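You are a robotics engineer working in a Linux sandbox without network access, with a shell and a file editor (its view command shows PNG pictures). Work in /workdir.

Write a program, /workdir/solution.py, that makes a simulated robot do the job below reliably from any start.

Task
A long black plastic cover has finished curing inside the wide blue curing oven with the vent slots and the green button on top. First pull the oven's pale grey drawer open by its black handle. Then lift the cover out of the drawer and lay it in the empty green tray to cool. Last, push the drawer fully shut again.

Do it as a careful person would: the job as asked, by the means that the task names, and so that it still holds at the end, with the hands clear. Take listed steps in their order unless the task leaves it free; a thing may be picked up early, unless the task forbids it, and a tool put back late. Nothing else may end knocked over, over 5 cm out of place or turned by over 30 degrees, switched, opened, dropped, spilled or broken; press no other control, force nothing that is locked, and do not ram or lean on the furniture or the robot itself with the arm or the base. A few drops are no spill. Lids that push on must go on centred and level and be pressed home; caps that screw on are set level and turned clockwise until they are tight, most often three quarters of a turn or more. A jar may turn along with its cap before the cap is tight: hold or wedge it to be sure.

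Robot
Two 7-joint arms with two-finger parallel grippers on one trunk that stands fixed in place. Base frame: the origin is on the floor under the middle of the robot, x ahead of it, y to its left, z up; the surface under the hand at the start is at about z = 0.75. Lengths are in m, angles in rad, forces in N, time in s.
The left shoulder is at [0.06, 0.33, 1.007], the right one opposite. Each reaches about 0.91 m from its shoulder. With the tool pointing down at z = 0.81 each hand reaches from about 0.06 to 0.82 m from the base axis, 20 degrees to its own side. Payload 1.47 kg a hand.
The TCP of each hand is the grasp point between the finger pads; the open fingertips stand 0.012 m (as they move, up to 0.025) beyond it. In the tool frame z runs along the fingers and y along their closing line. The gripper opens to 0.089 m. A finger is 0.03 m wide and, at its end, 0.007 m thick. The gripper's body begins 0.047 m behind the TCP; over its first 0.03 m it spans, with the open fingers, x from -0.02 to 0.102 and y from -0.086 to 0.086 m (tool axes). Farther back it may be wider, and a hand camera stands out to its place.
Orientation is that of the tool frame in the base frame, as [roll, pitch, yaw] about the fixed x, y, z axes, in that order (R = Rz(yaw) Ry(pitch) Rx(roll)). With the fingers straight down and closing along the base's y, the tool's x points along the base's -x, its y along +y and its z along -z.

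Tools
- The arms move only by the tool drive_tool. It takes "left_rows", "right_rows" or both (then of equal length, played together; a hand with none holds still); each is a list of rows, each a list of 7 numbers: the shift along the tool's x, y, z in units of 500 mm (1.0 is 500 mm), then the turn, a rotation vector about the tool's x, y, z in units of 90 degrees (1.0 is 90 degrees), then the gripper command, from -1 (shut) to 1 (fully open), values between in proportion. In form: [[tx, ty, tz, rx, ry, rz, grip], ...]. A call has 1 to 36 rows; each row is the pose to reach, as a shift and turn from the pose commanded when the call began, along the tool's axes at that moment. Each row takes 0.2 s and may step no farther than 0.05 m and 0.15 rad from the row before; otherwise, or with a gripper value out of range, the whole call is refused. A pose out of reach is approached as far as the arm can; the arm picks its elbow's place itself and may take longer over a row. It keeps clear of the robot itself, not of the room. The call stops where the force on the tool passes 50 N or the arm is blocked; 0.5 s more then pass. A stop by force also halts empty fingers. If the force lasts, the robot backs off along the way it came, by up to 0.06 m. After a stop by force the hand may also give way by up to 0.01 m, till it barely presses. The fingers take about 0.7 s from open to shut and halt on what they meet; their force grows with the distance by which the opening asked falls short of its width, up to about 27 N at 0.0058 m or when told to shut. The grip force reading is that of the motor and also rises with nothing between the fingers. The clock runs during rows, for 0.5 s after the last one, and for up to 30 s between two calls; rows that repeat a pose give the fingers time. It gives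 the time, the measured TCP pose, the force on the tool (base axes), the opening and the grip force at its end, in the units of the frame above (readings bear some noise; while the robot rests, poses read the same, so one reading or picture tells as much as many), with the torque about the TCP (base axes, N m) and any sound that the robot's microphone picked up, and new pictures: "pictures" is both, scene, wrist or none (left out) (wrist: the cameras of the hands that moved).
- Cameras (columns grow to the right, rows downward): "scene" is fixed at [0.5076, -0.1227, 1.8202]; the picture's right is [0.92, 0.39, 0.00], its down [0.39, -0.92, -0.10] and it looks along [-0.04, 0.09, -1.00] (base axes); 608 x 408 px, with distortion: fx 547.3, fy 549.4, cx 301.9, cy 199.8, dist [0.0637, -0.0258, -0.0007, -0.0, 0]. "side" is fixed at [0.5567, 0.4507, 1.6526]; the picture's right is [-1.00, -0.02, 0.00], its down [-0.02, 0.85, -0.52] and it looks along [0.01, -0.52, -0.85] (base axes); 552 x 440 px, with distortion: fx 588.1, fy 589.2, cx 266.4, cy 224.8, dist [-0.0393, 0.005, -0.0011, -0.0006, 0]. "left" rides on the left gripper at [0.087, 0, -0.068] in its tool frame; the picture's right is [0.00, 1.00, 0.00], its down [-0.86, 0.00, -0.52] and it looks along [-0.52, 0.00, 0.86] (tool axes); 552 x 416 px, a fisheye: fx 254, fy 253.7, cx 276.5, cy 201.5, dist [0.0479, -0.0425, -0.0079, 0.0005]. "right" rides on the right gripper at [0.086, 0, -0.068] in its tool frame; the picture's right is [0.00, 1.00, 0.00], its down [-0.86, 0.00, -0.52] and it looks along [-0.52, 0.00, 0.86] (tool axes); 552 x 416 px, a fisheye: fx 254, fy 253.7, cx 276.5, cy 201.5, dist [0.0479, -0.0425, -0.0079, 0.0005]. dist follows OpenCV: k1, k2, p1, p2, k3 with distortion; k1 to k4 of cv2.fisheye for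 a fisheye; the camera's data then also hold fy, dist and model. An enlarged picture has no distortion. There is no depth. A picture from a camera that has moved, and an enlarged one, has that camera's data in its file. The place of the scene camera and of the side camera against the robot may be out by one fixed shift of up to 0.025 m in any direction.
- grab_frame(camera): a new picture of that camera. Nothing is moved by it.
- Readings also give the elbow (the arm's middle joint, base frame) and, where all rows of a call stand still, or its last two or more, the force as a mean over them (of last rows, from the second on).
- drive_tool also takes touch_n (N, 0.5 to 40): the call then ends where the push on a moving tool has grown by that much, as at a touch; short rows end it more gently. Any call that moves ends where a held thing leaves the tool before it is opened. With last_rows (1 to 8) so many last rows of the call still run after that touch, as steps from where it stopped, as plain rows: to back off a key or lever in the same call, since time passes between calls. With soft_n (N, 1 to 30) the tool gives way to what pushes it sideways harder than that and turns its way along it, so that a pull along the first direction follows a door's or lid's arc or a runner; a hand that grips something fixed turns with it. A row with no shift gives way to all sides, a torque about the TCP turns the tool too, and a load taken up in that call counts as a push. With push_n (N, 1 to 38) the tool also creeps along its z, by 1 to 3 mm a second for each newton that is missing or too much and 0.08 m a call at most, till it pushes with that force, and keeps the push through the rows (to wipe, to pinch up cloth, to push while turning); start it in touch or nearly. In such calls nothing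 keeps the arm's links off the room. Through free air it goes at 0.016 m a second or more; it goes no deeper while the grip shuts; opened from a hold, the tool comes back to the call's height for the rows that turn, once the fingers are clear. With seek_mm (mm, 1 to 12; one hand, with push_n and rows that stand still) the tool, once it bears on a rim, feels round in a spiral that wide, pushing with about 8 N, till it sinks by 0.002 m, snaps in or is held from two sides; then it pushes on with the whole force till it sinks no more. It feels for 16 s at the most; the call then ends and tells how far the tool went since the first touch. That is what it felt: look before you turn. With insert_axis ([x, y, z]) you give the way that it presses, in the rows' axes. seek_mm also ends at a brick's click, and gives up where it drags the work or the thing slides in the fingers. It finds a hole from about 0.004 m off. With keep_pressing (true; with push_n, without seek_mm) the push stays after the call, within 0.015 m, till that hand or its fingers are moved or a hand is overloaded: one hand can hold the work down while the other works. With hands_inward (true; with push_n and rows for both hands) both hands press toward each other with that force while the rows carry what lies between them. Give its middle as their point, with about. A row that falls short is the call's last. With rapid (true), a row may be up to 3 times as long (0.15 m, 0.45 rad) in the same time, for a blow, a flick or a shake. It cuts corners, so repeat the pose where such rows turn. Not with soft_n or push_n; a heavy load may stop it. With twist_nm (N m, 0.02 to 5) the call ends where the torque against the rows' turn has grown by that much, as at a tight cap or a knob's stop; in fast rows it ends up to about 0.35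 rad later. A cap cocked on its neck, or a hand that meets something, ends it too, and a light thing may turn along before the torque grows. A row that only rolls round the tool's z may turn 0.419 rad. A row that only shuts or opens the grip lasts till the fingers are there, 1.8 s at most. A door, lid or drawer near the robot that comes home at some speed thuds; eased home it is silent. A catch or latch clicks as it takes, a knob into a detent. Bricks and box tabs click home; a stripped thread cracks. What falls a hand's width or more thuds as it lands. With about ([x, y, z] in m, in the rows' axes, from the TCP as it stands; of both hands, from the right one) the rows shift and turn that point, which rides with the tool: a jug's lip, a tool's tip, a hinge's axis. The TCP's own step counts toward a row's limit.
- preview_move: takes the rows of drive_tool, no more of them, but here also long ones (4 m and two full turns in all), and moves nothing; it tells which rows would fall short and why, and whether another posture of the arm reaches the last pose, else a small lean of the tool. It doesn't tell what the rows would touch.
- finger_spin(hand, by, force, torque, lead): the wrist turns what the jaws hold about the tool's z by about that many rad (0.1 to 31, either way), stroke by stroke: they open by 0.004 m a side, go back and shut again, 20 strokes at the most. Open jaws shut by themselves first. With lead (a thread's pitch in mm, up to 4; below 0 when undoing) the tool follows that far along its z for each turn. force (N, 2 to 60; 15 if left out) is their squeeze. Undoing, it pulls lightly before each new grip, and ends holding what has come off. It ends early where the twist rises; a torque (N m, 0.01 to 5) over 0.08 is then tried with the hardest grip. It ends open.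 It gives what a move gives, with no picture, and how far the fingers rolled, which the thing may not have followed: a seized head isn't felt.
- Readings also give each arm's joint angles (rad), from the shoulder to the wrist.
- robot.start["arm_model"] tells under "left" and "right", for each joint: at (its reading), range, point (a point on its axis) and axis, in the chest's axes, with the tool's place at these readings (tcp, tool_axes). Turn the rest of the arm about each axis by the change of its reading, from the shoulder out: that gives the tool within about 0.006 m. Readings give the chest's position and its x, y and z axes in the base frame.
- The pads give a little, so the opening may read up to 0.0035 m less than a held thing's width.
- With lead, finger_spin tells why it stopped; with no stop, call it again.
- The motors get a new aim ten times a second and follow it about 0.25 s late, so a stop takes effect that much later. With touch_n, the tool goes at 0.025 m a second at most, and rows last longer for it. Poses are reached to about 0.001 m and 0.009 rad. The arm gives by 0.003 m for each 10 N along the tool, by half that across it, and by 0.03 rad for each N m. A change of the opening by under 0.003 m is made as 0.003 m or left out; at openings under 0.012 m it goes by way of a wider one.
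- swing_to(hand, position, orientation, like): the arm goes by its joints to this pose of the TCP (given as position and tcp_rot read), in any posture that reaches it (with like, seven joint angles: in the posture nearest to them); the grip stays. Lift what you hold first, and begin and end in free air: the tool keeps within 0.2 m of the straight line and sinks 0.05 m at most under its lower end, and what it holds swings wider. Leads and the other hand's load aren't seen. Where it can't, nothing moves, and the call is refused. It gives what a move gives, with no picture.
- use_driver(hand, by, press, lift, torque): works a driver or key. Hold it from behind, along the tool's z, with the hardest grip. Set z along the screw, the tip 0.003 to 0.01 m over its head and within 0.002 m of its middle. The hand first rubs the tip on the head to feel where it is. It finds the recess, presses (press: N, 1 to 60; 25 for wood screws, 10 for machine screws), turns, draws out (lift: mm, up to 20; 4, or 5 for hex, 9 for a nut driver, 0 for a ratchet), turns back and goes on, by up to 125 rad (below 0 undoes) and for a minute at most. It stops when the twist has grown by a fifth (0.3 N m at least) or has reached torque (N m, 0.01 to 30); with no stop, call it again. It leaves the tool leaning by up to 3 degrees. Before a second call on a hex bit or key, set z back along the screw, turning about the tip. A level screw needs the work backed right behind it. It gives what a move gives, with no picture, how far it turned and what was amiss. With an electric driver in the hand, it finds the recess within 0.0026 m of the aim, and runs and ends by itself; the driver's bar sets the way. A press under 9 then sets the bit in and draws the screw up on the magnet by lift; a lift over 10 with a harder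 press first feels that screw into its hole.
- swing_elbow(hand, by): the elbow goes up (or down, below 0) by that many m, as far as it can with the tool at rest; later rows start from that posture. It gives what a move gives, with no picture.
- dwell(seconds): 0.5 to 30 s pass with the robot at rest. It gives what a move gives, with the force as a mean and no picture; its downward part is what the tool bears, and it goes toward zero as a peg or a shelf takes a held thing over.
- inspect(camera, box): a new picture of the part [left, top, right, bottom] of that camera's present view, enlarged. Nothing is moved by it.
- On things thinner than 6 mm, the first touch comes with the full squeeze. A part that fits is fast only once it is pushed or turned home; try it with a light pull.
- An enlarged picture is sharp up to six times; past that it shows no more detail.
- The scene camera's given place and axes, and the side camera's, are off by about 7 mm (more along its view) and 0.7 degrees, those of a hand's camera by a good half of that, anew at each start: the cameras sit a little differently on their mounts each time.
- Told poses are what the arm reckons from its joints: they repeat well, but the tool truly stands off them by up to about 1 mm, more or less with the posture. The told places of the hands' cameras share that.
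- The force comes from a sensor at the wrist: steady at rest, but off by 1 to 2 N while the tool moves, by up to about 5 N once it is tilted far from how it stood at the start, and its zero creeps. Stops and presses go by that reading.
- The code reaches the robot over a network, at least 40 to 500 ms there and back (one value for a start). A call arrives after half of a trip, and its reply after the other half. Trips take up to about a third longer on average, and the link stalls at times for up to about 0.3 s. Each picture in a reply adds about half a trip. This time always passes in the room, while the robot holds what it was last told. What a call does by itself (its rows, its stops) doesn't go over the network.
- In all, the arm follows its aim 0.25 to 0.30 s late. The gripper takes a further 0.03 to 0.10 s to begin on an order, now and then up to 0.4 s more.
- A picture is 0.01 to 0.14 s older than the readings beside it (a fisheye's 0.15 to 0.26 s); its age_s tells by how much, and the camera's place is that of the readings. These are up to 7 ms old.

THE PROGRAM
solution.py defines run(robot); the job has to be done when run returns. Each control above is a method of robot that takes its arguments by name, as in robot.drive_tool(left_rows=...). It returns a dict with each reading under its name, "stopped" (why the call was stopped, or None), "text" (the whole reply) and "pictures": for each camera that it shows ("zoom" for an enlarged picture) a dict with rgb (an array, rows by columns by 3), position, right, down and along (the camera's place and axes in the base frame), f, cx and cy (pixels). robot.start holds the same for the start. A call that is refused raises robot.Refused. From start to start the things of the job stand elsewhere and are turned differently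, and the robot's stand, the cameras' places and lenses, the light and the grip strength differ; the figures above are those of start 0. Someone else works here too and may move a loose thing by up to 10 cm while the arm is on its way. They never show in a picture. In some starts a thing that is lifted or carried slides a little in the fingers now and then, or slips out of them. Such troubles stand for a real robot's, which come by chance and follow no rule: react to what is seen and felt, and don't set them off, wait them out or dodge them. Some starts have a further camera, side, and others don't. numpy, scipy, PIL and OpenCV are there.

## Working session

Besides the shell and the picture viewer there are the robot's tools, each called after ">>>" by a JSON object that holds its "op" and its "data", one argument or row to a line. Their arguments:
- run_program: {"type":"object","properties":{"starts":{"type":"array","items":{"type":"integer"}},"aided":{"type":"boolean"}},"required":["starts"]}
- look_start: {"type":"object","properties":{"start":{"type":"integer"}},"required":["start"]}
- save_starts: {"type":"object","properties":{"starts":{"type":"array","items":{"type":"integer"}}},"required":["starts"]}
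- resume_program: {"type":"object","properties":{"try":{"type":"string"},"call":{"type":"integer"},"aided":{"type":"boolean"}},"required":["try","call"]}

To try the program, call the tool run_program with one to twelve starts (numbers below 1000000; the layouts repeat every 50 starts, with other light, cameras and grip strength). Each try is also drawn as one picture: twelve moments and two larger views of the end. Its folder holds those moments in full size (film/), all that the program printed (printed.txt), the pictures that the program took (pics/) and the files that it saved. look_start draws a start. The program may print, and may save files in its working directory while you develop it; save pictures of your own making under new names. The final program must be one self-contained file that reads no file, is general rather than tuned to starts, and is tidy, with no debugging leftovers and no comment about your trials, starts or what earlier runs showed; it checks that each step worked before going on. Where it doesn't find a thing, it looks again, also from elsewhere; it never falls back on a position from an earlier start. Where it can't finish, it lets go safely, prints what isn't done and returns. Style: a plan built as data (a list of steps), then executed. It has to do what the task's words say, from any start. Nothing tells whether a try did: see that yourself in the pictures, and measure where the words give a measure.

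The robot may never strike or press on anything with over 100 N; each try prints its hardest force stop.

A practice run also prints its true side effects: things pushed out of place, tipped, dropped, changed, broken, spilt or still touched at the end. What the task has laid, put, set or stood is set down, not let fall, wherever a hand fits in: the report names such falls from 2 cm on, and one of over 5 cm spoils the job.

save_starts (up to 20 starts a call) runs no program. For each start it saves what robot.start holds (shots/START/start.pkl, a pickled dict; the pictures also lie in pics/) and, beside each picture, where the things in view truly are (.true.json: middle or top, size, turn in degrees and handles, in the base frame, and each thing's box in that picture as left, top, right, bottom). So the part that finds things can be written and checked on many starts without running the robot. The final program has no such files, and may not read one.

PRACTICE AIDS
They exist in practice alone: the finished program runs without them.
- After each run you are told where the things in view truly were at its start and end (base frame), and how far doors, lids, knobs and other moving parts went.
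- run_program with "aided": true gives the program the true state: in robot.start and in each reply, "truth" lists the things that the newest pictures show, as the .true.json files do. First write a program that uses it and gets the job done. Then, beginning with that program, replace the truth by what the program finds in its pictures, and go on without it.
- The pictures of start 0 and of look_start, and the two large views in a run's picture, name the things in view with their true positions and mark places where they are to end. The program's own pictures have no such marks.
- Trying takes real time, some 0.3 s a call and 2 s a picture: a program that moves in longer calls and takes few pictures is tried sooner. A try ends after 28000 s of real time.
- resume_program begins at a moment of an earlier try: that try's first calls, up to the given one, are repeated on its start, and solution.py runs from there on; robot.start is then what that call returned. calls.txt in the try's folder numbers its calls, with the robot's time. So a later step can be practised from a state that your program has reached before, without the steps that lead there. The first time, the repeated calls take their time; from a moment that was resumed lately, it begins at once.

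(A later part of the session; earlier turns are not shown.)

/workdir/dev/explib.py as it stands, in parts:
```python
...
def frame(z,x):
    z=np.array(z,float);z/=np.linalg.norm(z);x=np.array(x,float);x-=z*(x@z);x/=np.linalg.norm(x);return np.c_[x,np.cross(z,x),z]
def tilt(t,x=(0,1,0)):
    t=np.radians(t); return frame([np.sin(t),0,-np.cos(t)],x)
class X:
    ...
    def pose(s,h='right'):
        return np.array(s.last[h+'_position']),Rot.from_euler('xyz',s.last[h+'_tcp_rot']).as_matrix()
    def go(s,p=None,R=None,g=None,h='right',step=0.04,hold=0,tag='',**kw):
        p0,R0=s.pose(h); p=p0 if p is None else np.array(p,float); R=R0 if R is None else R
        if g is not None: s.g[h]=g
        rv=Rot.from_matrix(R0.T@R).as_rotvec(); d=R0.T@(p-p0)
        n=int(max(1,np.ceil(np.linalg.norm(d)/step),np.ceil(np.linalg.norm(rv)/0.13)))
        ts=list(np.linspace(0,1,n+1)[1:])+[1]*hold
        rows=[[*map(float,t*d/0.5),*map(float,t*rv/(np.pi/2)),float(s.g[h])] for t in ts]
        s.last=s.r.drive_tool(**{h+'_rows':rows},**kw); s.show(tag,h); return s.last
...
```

View /workdir/dev/a.png

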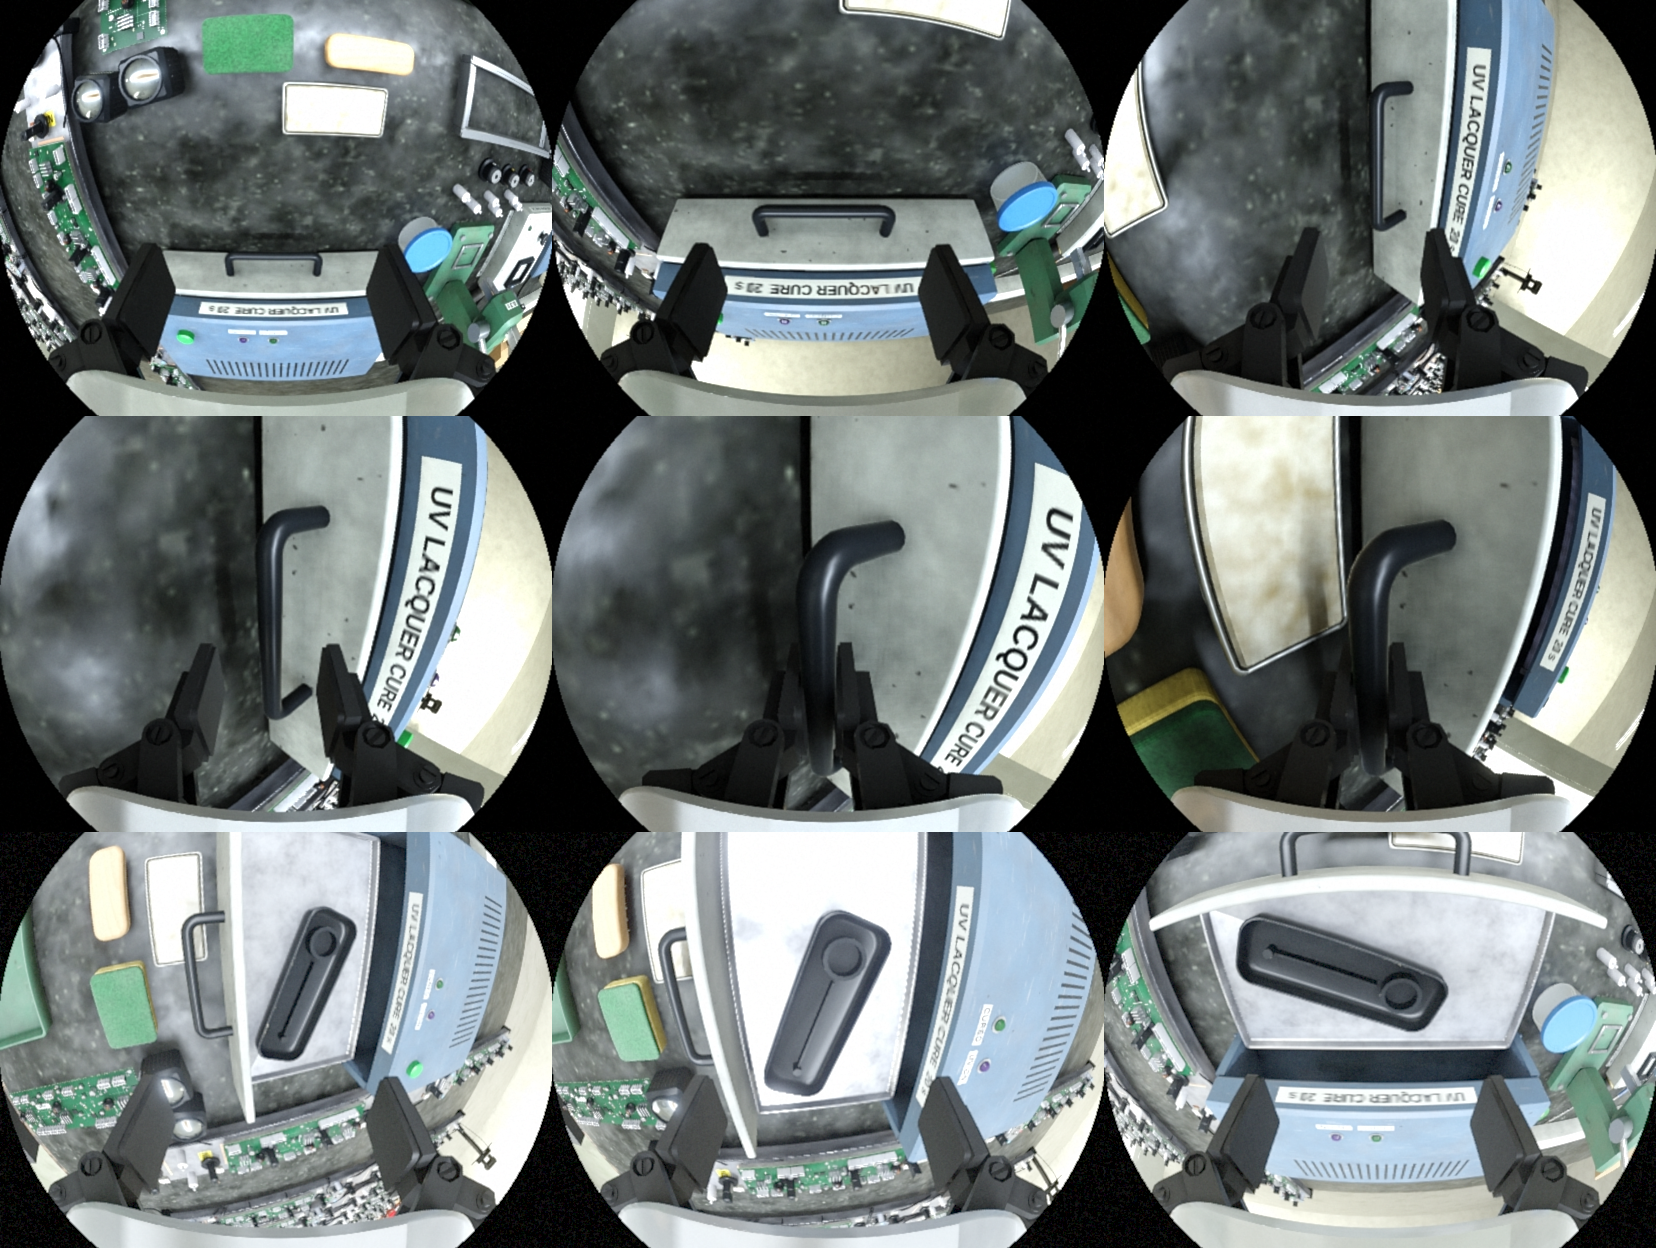

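View /workdir/dev/b.png

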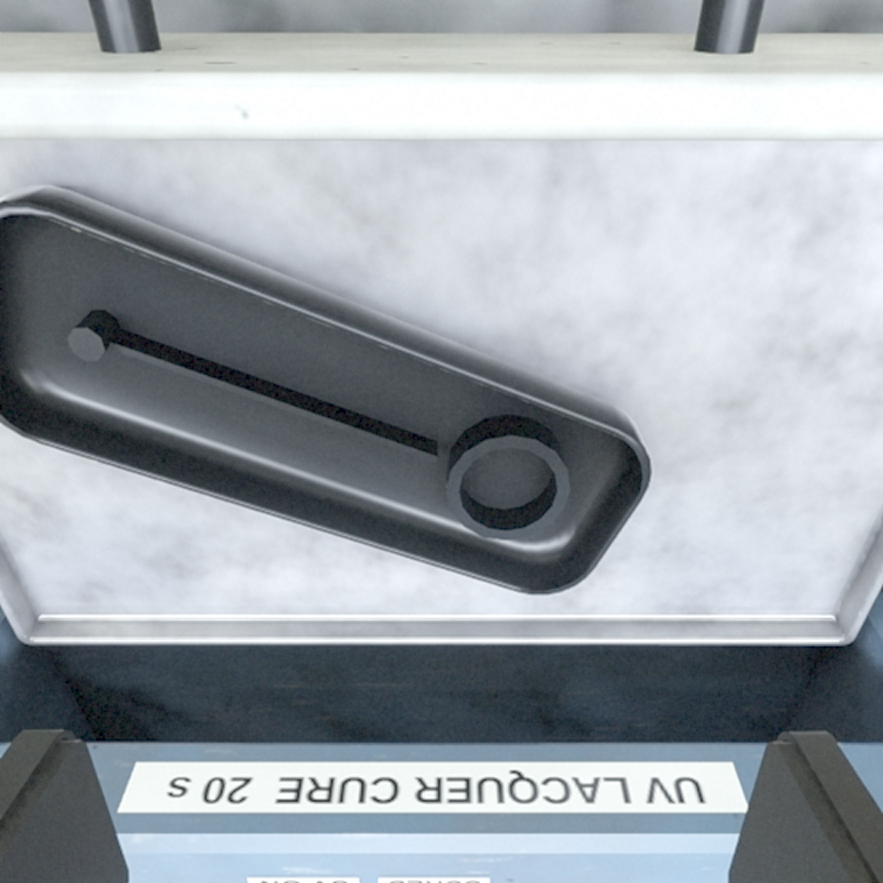

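```bash
cd /workdir; cat > dev/cam.py <<'E'
import numpy as np,cv2,pickle,json
def project(c,P):
    P=np.asarray(P,float); d=P-np.asarray(c['position'])
    X,Y,Z=d@np.asarray(c['right']),d@np.asarray(c['down']),d@np.asarray(c['along'])
    k=c.get('dist'); fy=c.get('fy',c['f'])
    if c.get('model')=='fisheye':
        r=np.hypot(X,Y)+1e-12; t=np.arctan2(r,Z); td=t*(1+k[0]*t**2+k[1]*t**4+k[2]*t**6+k[3]*t**8)
        u,v=X/r*td,Y/r*td; bad=t>1.15
    else:
        bad=Z<1e-3; Z=np.where(bad,1,Z); u,v=X/Z,Y/Z
        if k is not None:
            r2=u*u+v*v; s=1+k[0]*r2+k[1]*r2**2+k[4]*r2**3; bad=bad|(r2>1)
            u,v=u*s+2*k[2]*u*v+k[3]*(r2+2*u*u),v*s+k[2]*(r2+2*v*v)+2*k[3]*u*v
    return np.stack([np.where(bad,-1e3,c['f']*u+c['cx']),np.where(bad,-1e3,fy*v+c['cy'])],-1)
def ray(c,uv):
    uv=np.asarray(uv,float).reshape(-1,1,2); K=np.array([[c['f'],0,c['cx']],[0,c.get('fy',c['f']),c['cy']],[0,0,1]])
    if c.get('model')=='fisheye': n=cv2.fisheye.undistortPoints(uv,K,np.array(c['dist'],float))
    else: n=cv2.undistortPoints(uv,K,np.array(c.get('dist',np.zeros(5)),float))
    n=n.reshape(-1,2); d=n[:,:1]*c['right']+n[:,1:]*c['down']+np.asarray(c['along']); return d/np.linalg.norm(d,axis=1)[:,None]
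def tri(obs):
    A=np.zeros((3,3));b=np.zeros(3)
    for c,uv in obs:
        d=ray(c,uv)[0]; M=np.eye(3)-np.outer(d,d); A+=M; b+=M@c['position']
    p=np.linalg.solve(A,b); return p,[np.round(np.linalg.norm(project(c,p)-uv),1) for c,uv in obs]
def rect(c,o,eu,ev,su,sv,res=0.001):
    u=np.arange(0,su,res);v=np.arange(0,sv,res)
    P=np.asarray(o,float)+u[None,:,None]*np.asarray(eu,float)+v[:,None,None]*np.asarray(ev,float)
    m=project(c,P).astype(np.float32); return cv2.remap(c['rgb'],m[...,0],m[...,1],cv2.INTER_CUBIC)
def grid(im,step):
    im=im.copy(); o=im.copy()
    for i in range(0,im.shape[1],step): cv2.line(o,(i,0),(i,im.shape[0]),(255,0,0) if i//step%5==0 else (255,255,0),1)
    for i in range(0,im.shape[0],step): cv2.line(o,(0,i),(im.shape[1],i),(255,0,0) if i//step%5==0 else (255,255,0),1)
    return cv2.addWeighted(im,.7,o,.3,0)
def loadpic(path):
    c=json.load(open(path[:-4]+'.json')); c={k:(np.array(v) if isinstance(v,list) else v) for k,v in c.items()}; c['rgb']=cv2.imread(path)[...,::-1].copy(); return c
E
python3 - <<'E'
import sys; sys.path.insert(0,'dev')
from cam import *
np.set_printoptions(precision=4,suppress=True)
def L(t,c='right'): return pickle.load(open(f'runs/003_start0/r_{t}.pkl','rb'))['pictures'][c]
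ims=[]
for t in ['v1','v2','v3','v4']:
    ims.append(grid(rect(L(t),[0.838,0.08,0.89],[0,-1,0],[0,0,-1],0.4,0.15,0.0005),20))
A=np.vstack([np.hstack(ims[:2]),np.hstack(ims[2:])])
ims=[]
for t in ['w0','w1','w2']:
    im=rect(L(t),[0.90,0.08,0.791],[0,-1,0],[-1,0,0],0.4,0.28,0.0005); ims.append(grid((255*(im/255.)**.6).astype(np.uint8),20))
im=rect(L('w0','scene'),[0.90,0.08,0.791],[0,-1,0],[-1,0,0],0.4,0.28,0.0005); ims.append(grid(im,20))
B=np.vstack([np.hstack(ims[:2]),np.hstack(ims[2:])])
cv2.imwrite('dev/a.png',np.vstack([A,B])[...,::-1])
E
```

```text
(no output)
```

View /workdir/dev/a.png

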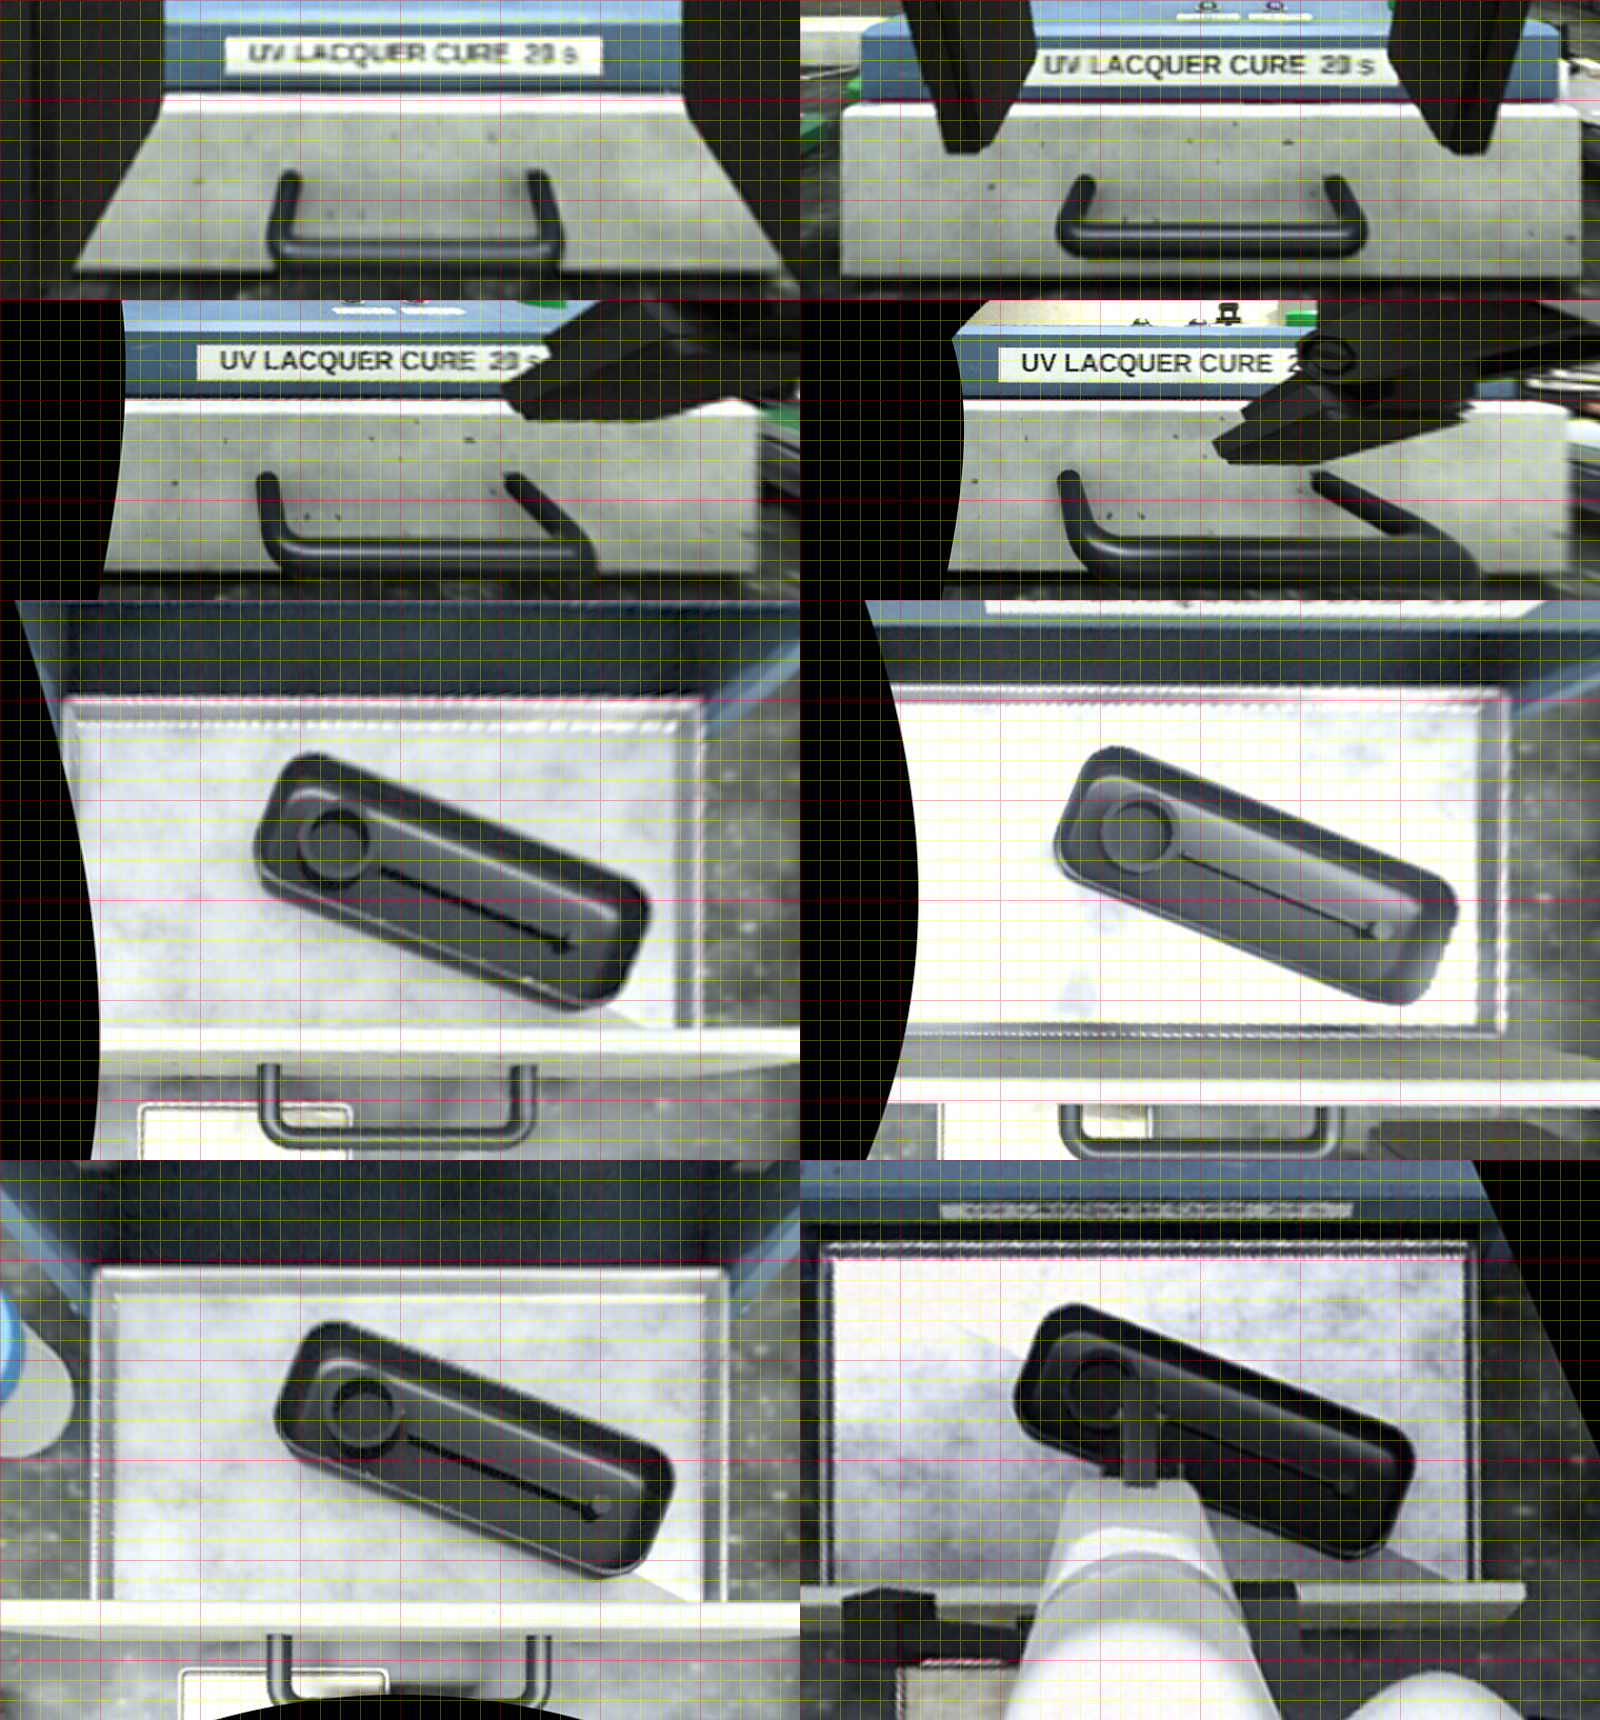

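```bash
cd /workdir; cat runs/003_start0/calls.txt | cut -c1-100 | tail -5; cat dev/explib.py > solution.py; sed -n '/^def project/,/^def ray/p' dev/cam.py | head -n -1 >> solution.py; cat >> solution.py <<'E'
def zoom(x,cam,P,half,tag):
    c=x.r.grab_frame(camera=cam)['pictures'][cam]
    u,v=project(c,np.array(P)); h,w=c['rgb'].shape[:2]
    box=[int(max(0,u-half)),int(max(0,v-half)),int(min(w,u+half)),int(min(h,v+half))]
    L=x.r.inspect(camera=cam,box=box); L['pose']=x.pose(); L['full']=c; pickle.dump(L,open(f'z_{tag}.pkl','wb'))
def run(robot):
    x=X(robot)
    C=np.array([0.764,-0.152,0.785])
    x.go([0.72,-0.15,0.93],tilt(5,(-1,0,0)),hold=2); zoom(x,'right',C,140,'c1')
    x.go([0.74,-0.15,0.90],tilt(15,(0,1,0)),hold=2); zoom(x,'right',C,150,'c2')
    x.go([0.74,-0.28,0.92],frame([0.2,0.4,-1],(0,1,0)),hold=2); zoom(x,'right',C,150,'c3')
    x.go([0.74,-0.10,0.92],frame([0.3,0.3,-1],(0,1,0)),hold=2); zoom(x,'right',C,150,'c4')
    x.go([0.76,-0.15,0.95],tilt(25,(0,1,0)),hold=2)
    x.go([0.92,-0.12,1.0],tilt(90,(0,1,0)),g=-0.4,hold=2)
    P=[0.84,-0.12,1.0]
    zoom(x,'scene',P,90,'g1')
    x.go([0.92,-0.12,1.0],tilt(90,(0,0,1)),hold=2); zoom(x,'scene',P,90,'g2')
    x.go(g=-1,hold=2); zoom(x,'scene',P,90,'g3')
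    x.go(g=1,hold=2); zoom(x,'scene',P,90,'g4')
    x.go([0.92,-0.12,1.0],tilt(90,(0,1,0)),hold=2)
    x.go([0.92,-0.12,1.0],tilt(90,(0,0,-1)),g=-0.4,hold=2); zoom(x,'scene',P,90,'g5')
E
```

```text
12 25.5 s drive_tool
13 27.4 s drive_tool
14 29.1 s drive_tool
15 32.8 s drive_tool
16 33.0 s inspect
```

>>> {"op": "resume_program", "data": {
  "try": "003_start0",
  "call": 16,
  "aided": true
}}

```text
start 0: the program ran to its end; ended at 63 s after 29 calls; force stops 0; side effects: yoke was dragged, not carried; picture: runs/004_start0/film.png
truly, at the start (base frame, m): curing box drawer middle [0.888, -0.12, 0.784], slid to 0.0 (shut 0.0, open 0.17); black yoke cover middle [0.932, -0.152, 0.78], turned 68.0 degrees; green pass tray top [0.37, 0.0, 0.754], turned 0.0 degrees; lamp head middle [0.59, -0.325, 0.778], turned -100.0 degrees; lamp head middle [0.58, -0.25, 0.778], turned -82.0 degrees; driver board middle [0.402, -0.29, 0.762], turned -88.0 degrees; sponge middle [0.555, -0.145, 0.765]; green pass tray middle [0.37, 0.0, 0.765], turned 0.0 degrees; board brush middle [0.56, -0.02, 0.767], turned -90.0 degrees; alcohol pad middle [0.626, -0.05, 0.757], turned -90.0 degrees; curing box start button middle [0.89, -0.24, 0.88], slid to -0.0 (shut 0.0, open 0.004); white-dot hub bearing middle [0.69, 0.215, 0.775], slid to 0.0 (shut 0.0, open 0.007); white-dot spindle hub middle [0.69, 0.215, 0.761], turned -90.0 degrees
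truly, at the end (base frame, m): curing box drawer middle [0.721, -0.12, 0.784], slid to 0.1676 (shut 0.0, open 0.17); black yoke cover middle [0.764, -0.152, 0.78], turned 68.0 degrees; green pass tray top [0.37, 0.0, 0.754], turned 0.0 degrees; curing box start button middle [0.89, -0.24, 0.88], slid to -0.0 (shut 0.0, open 0.004); green pass tray middle [0.37, 0.0, 0.765], turned 0.0 degrees; press lever middle [0.917, 0.19, 1.076], turned to -0.0 degrees (shut 0.0, open 110.0); lid middle [0.815, 0.115, 0.791], turned -90.0 degrees; parts tub middle [0.815, 0.115, 0.771], turned -90.0 degrees; board brush middle [0.56, -0.02, 0.767], turned -90.0 degrees; press ram middle [0.85, 0.23, 0.915], slid to 0.0 (shut 0.0, open 0.05); alcohol pad middle [0.626, -0.05, 0.757], turned -90.0 degrees; sponge middle [0.555, -0.145, 0.765]; yellow-tagged chassis middle [1.07, -0.43, 0.794], turned 90.0 degrees; white spacer middle [0.728, 0.162, 0.768], turned -90.0 degrees; insulating tape middle [1.07, 0.2, 0.759], turned -90.0 degrees; lamp head middle [0.58, -0.25, 0.778], turned -82.0 degrees
truly, parts that move: curing box drawer slides from 0 (shut) to 170 (open) mm: 0 at the start, 0 to 170 on the way, 167.6 at the end; curing box start button slides from 0 (shut) to 4 (open) mm: -0 at the start, -0 to -0 on the way, -0 at the end; white-dot hub bearing slides from 0 (shut) to 7 (open) mm: 0 at the start, 0 to 0 on the way, 0 at the end; press ram slides from 0 (shut) to 50 (open) mm: 0 at the start, 0 to 0 on the way, 0 at the end; press lever turns from 0 (shut) to 110 (open) degrees: -0 at the start, -0 to -0 on the way, -0 at the end
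8, 0.087, -3.142] F [0.0, 0.0, 0.3] w 0.0887 0.1 q [-0.199, 0.93, 0.922, 1.061, -0.752, 1.37, -2.553] STOP None
     ["right joints allow a turn about the tool's z of: [5.934, -0.524]"]
 t 38.2 p [0.7399, -0.15, 0.9006] rot [2.882, -0.007, 1.574] F [0.2, -0.5, -0.1] w 0.0887 0.1 q [-0.173, 0.801, 0.682, 1.306, -0.656, 0.984, -0.967] STOP None
     ["right joints allow a turn about the tool's z of: [4.712, -2.269]"]
 t 40.3 p [0.7399, -0.2797, 0.9202] rot [2.927, -0.363, 1.646] F [-0.1, 0.0, 0.3] w 0.0887 0.0 q [-0.651, 0.864, 0.942, 1.363, -0.354, 0.981, -1.429] STOP None
     ["right joints allow a turn about the tool's z of: [4.887, -1.92]"]
 t 42.7 p [0.7398, -0.1, 0.9198] rot [2.841, -0.267, 1.656] F [-0.2, -0.2, 0.4] w 0.0887 0.1 q [-0.264, 0.822, 0.803, 1.358, -0.49, 0.822, -1.087] STOP None
     ["right joints allow a turn about the tool's z of: [4.712, -2.094]"]
 t 44.6 p [0.7605, -0.1503, 0.9499] rot [2.705, -0.002, 1.566] F [-0.1, 0.2, -0.1] w 0.0887 0.1 q [-0.155, 0.698, 0.62, 1.367, -0.688, 0.838, -0.918] STOP None
     ["right joints allow a turn about the tool's z of: [4.712, -2.269]"]
 t 47.5 p [0.9193, -0.1188, 1.0004] rot [1.572, 0.007, 1.573] F [-1.1, 0.9, 0.1] w 0.0267 0.0 q [0.257, 1.096, 0.01, 0.792, -2.438, 0.408, 0.894] STOP None
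     ["right joints allow a turn about the tool's z of: [2.967, -4.363]"]
 t 51.4 p [0.92, -0.1203, 0.9995] rot [-2.204, -1.567, -0.943] F [-1.1, 0.6, 0.4] w 0.0267 0.0 q [0.07, 1.124, 0.442, 0.841, -2.611, 0.52, 2.265] STOP None
     ["right joints allow a turn about the tool's z of: [1.222, -5.934]"]
 t 53.3 p [0.92, -0.1204, 0.9996] rot [-2.253, -1.569, -0.892] F [-1.3, 0.7, 0.6] w 0.0 21.9 q [0.07, 1.124, 0.442, 0.841, -2.611, 0.52, 2.265] STOP None
     ["right joints allow a turn about the tool's z of: [1.222, -5.934]"]
 t 55.5 p [0.9201, -0.1203, 0.9996] rot [-0.997, -1.564, -2.149] F [-1.3, 0.8, -0.1] w 0.0887 0.0 q [0.07, 1.124, 0.442, 0.845, -2.623, 0.527, 2.281] STOP None
     ["right joints allow a turn about the tool's z of: [1.222, -5.934]"]
 t 59.4 p [0.9201, -0.1203, 1.0] rot [1.569, 0.0, 1.579] F [-1.2, 0.8, 0.4] w 0.0887 0.0 q [0.264, 1.101, -0.014, 0.784, -2.45, 0.396, 0.932] STOP None
     ["right joints allow a turn about the tool's z of: [2.967, -4.363]"]
 t 63.0 p [0.9202, -0.1196, 1.0003] rot [-2.665, 1.564, -2.667] F [-1.1, 0.9, 0.1] w 0.0267 0.0 q [0.415, 1.152, -0.415, 0.719, -2.224, 0.278, -0.515] STOP None
     ["right joints allow a turn about the tool's z of: [4.538, -2.618]"]
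```

```bash
cd /workdir; python3 - <<'E'
import sys; sys.path.insert(0,'dev')
from cam import *
np.set_printoptions(precision=4,suppress=True)
def Z(t): return pickle.load(open(f'runs/004_start0/z_{t}.pkl','rb'))
g=lambda a,gm=0.5:(255*(a/255.)**gm).astype(np.uint8)
ims=[]
for t in ['g1','g2','g3','g4']:
    L=Z(t); p,R=L['pose']; c=L['pictures']['zoom']
    lat=R[:,0] if t=='g1' else R[:,1]
    im=rect(c,p+0.04*R[:,2]-0.12*lat,-R[:,2],lat,0.26,0.24,0.0004)
    ims.append(grid(g(im,.6),25))
A=np.vstack([np.hstack(ims[:2]),np.hstack(ims[2:])])
cv2.imwrite('dev/a.png',A[...,::-1])
ims=[cv2.resize(g(Z(t)['pictures']['zoom']['rgb']),(700,700),interpolation=cv2.INTER_CUBIC) for t in ['c1','c2','c3','c4']]
print([Z(t)['pictures']['zoom']['rgb'].shape for t in ['c1','c2','c3','c4']])
cv2.imwrite('dev/b.png',np.vstack([np.hstack(ims[:2]),np.hstack(ims[2:])])[...,::-1])
E
```

```text
[(552, 552, 3), (552, 552, 3), (552, 552, 3), (552, 552, 3)]
```

View /workdir/dev/a.png

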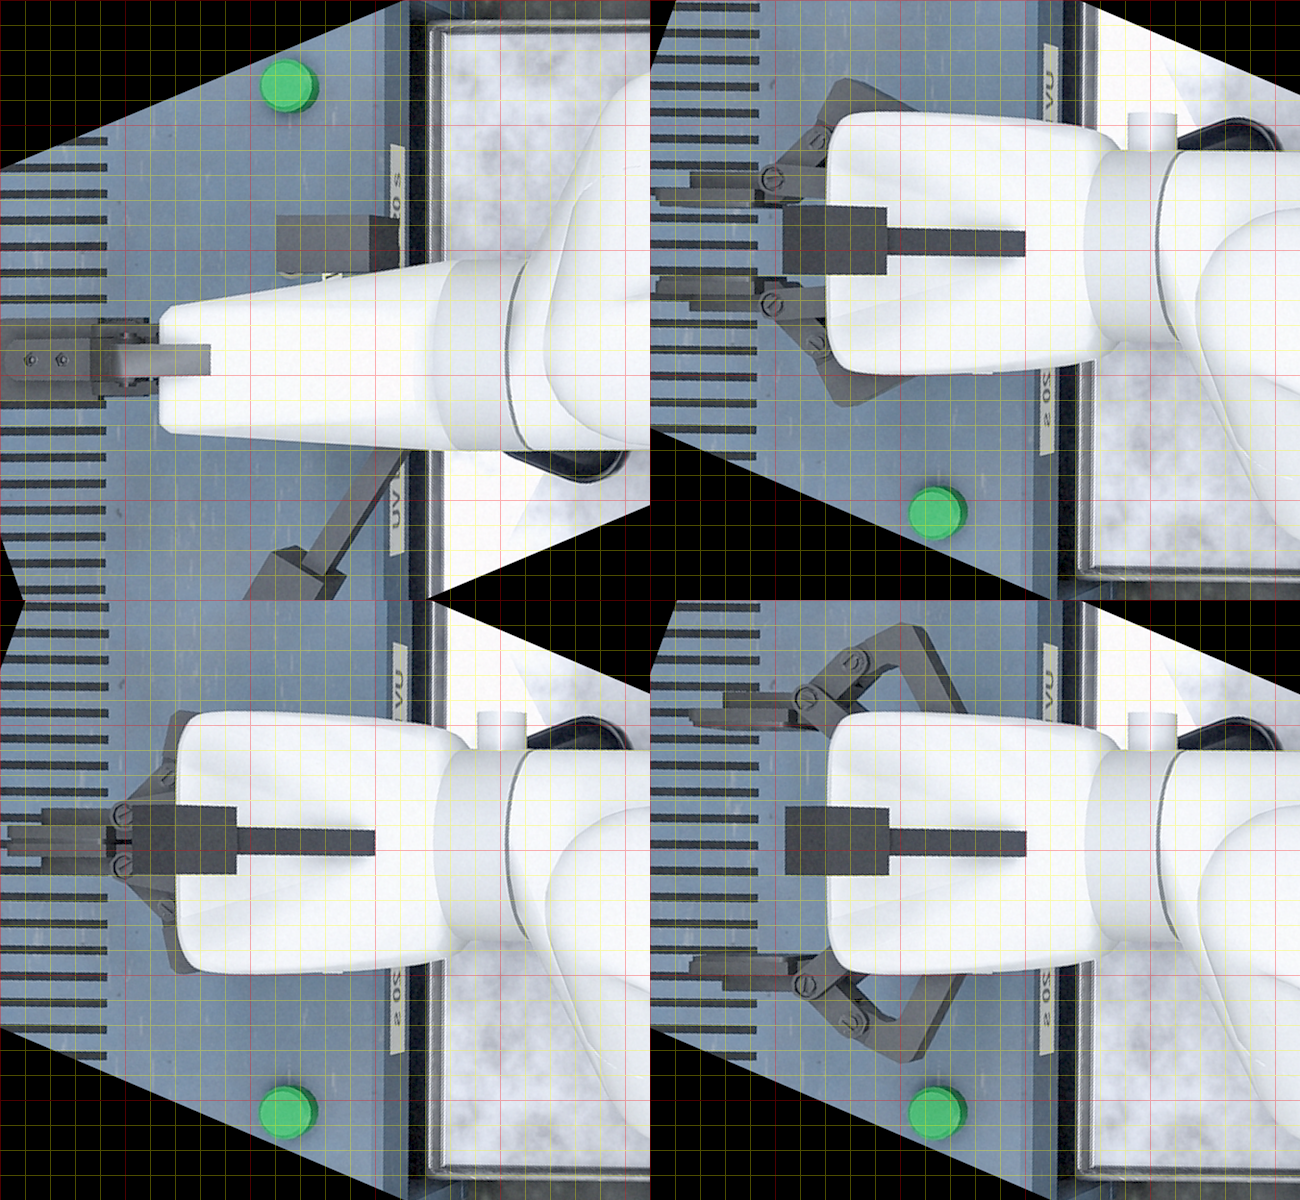

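View /workdir/dev/b.png

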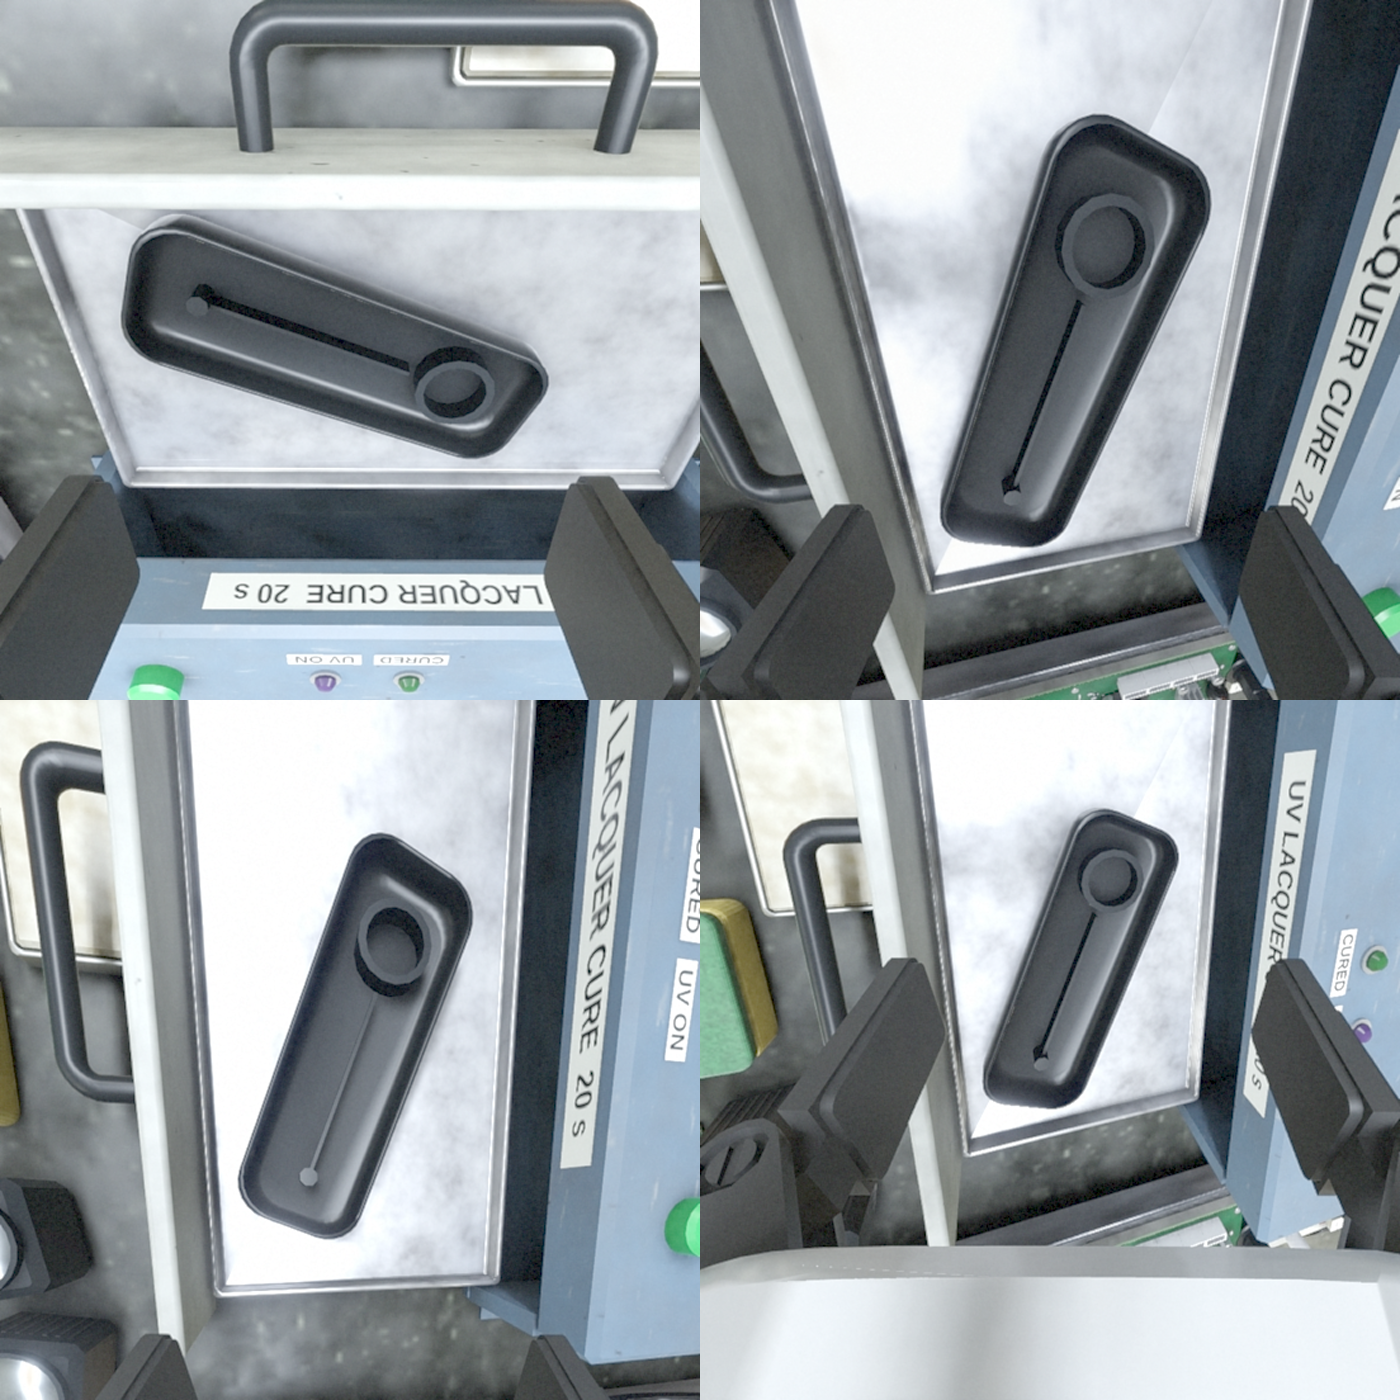

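```bash
cd /workdir; cat > dev/meas.py <<'E'
import sys; sys.path.insert(0,'dev')
from cam import *
from scipy.spatial.transform import Rotation as Rot
from scipy.optimize import least_squares
from scipy.ndimage import map_coordinates
np.set_printoptions(precision=4,suppress=True,linewidth=200)
def Z(t):
    L=pickle.load(open(f'runs/004_start0/z_{t}.pkl','rb')); c=L['pictures']['zoom']; return c
V=[Z(t) for t in ['c1','c2','c3','c4']]
k=552/700
# hand-picked corner points (700 px scale), view index -> pixel
pts={
 'pan floor far right':{0:(133,467),1:(1191-700,523),2:(484,1277-700),3:(1187-700,1085-700)},
 'pan lip far right':{0:(123,488),1:(1200-700,542),2:(498,1285-700),3:(1197-700,1101-700)},
 'pan floor near right':{1:(940-700,572),2:(228,1285-700),3:(975-700,1138-700)},
 'pan lip near right':{1:(930-700,593),2:(217,1298-700),3:(968-700,1156-700)},
 'post top':{0:(198,306),1:(1012-700,496),2:(309,1176-700),3:(1041-700,1063-700)},
 'ring top':{0:(454,389),1:(1104-700,246),2:(390,945-700),3:(1108-700,880-700)},
 'label right bottom':{0:(211,573),2:(561,1167-700),3:(1248-700,1118-700)},
 'lamp green':{0:(408,683),3:(1377-700,960-700)},
}
for n,o in pts.items():
    print(n,*tri([(V[i],np.array(p)*k) for i,p in o.items()]))
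L=pickle.load(open(f'runs/004_start0/z_g5.pkl','rb')); p,R=L['pose']; c=L['pictures']['zoom']
ims=[cv2.resize(grid(rect(c,p+0.04*R[:,2]-0.12*R[:,1],-R[:,2],R[:,1],0.26,0.24,0.0004),25),None,fx=.8,fy=.8)]
a=np.radians(68); e=np.array([np.cos(a),np.sin(a),0]); n=np.array([-np.sin(a),np.cos(a),0]); C=np.array([0.764,-0.152,0.791])
B=np.vstack([grid((255*(rect(c,C-0.12*e-0.05*n,e,n,0.24,0.1,0.0004)/255.)**.5).astype(np.uint8),25) for c in V])
A=np.zeros((B.shape[0],ims[0].shape[1],3),np.uint8); A[:ims[0].shape[0]]=ims[0]
cv2.imwrite('dev/a.png',np.hstack([A,B])[...,::-1])
E
python3 dev/meas.py
```

```text
pan floor far right [ 0.86   -0.2865  0.763 ] [np.float64(9.7), np.float64(4.4), np.float64(5.1), np.float64(0.3)]
pan lip far right [ 0.86   -0.2878  0.7803] [np.float64(8.2), np.float64(2.6), np.float64(4.6), np.float64(0.1)]
pan floor near right [ 0.6853 -0.277   0.7717] [np.float64(3.1), np.float64(1.3), np.float64(2.6)]
pan lip near right [ 0.6798 -0.2825  0.7806] [np.float64(1.9), np.float64(0.9), np.float64(1.9)]
post top [ 0.7334 -0.2164  0.7849] [np.float64(11.3), np.float64(3.8), np.float64(5.9), np.float64(0.3)]
ring top [ 0.782  -0.0928  0.7823] [np.float64(10.4), np.float64(6.6), np.float64(7.2), np.float64(0.7)]
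label right bottom [ 0.8375 -0.2151  0.8598] [np.float64(11.7), np.float64(7.6), np.float64(7.2)]
lamp green [ 0.9018 -0.1231  0.8726] [np.float64(0.9), np.float64(1.0)]
```

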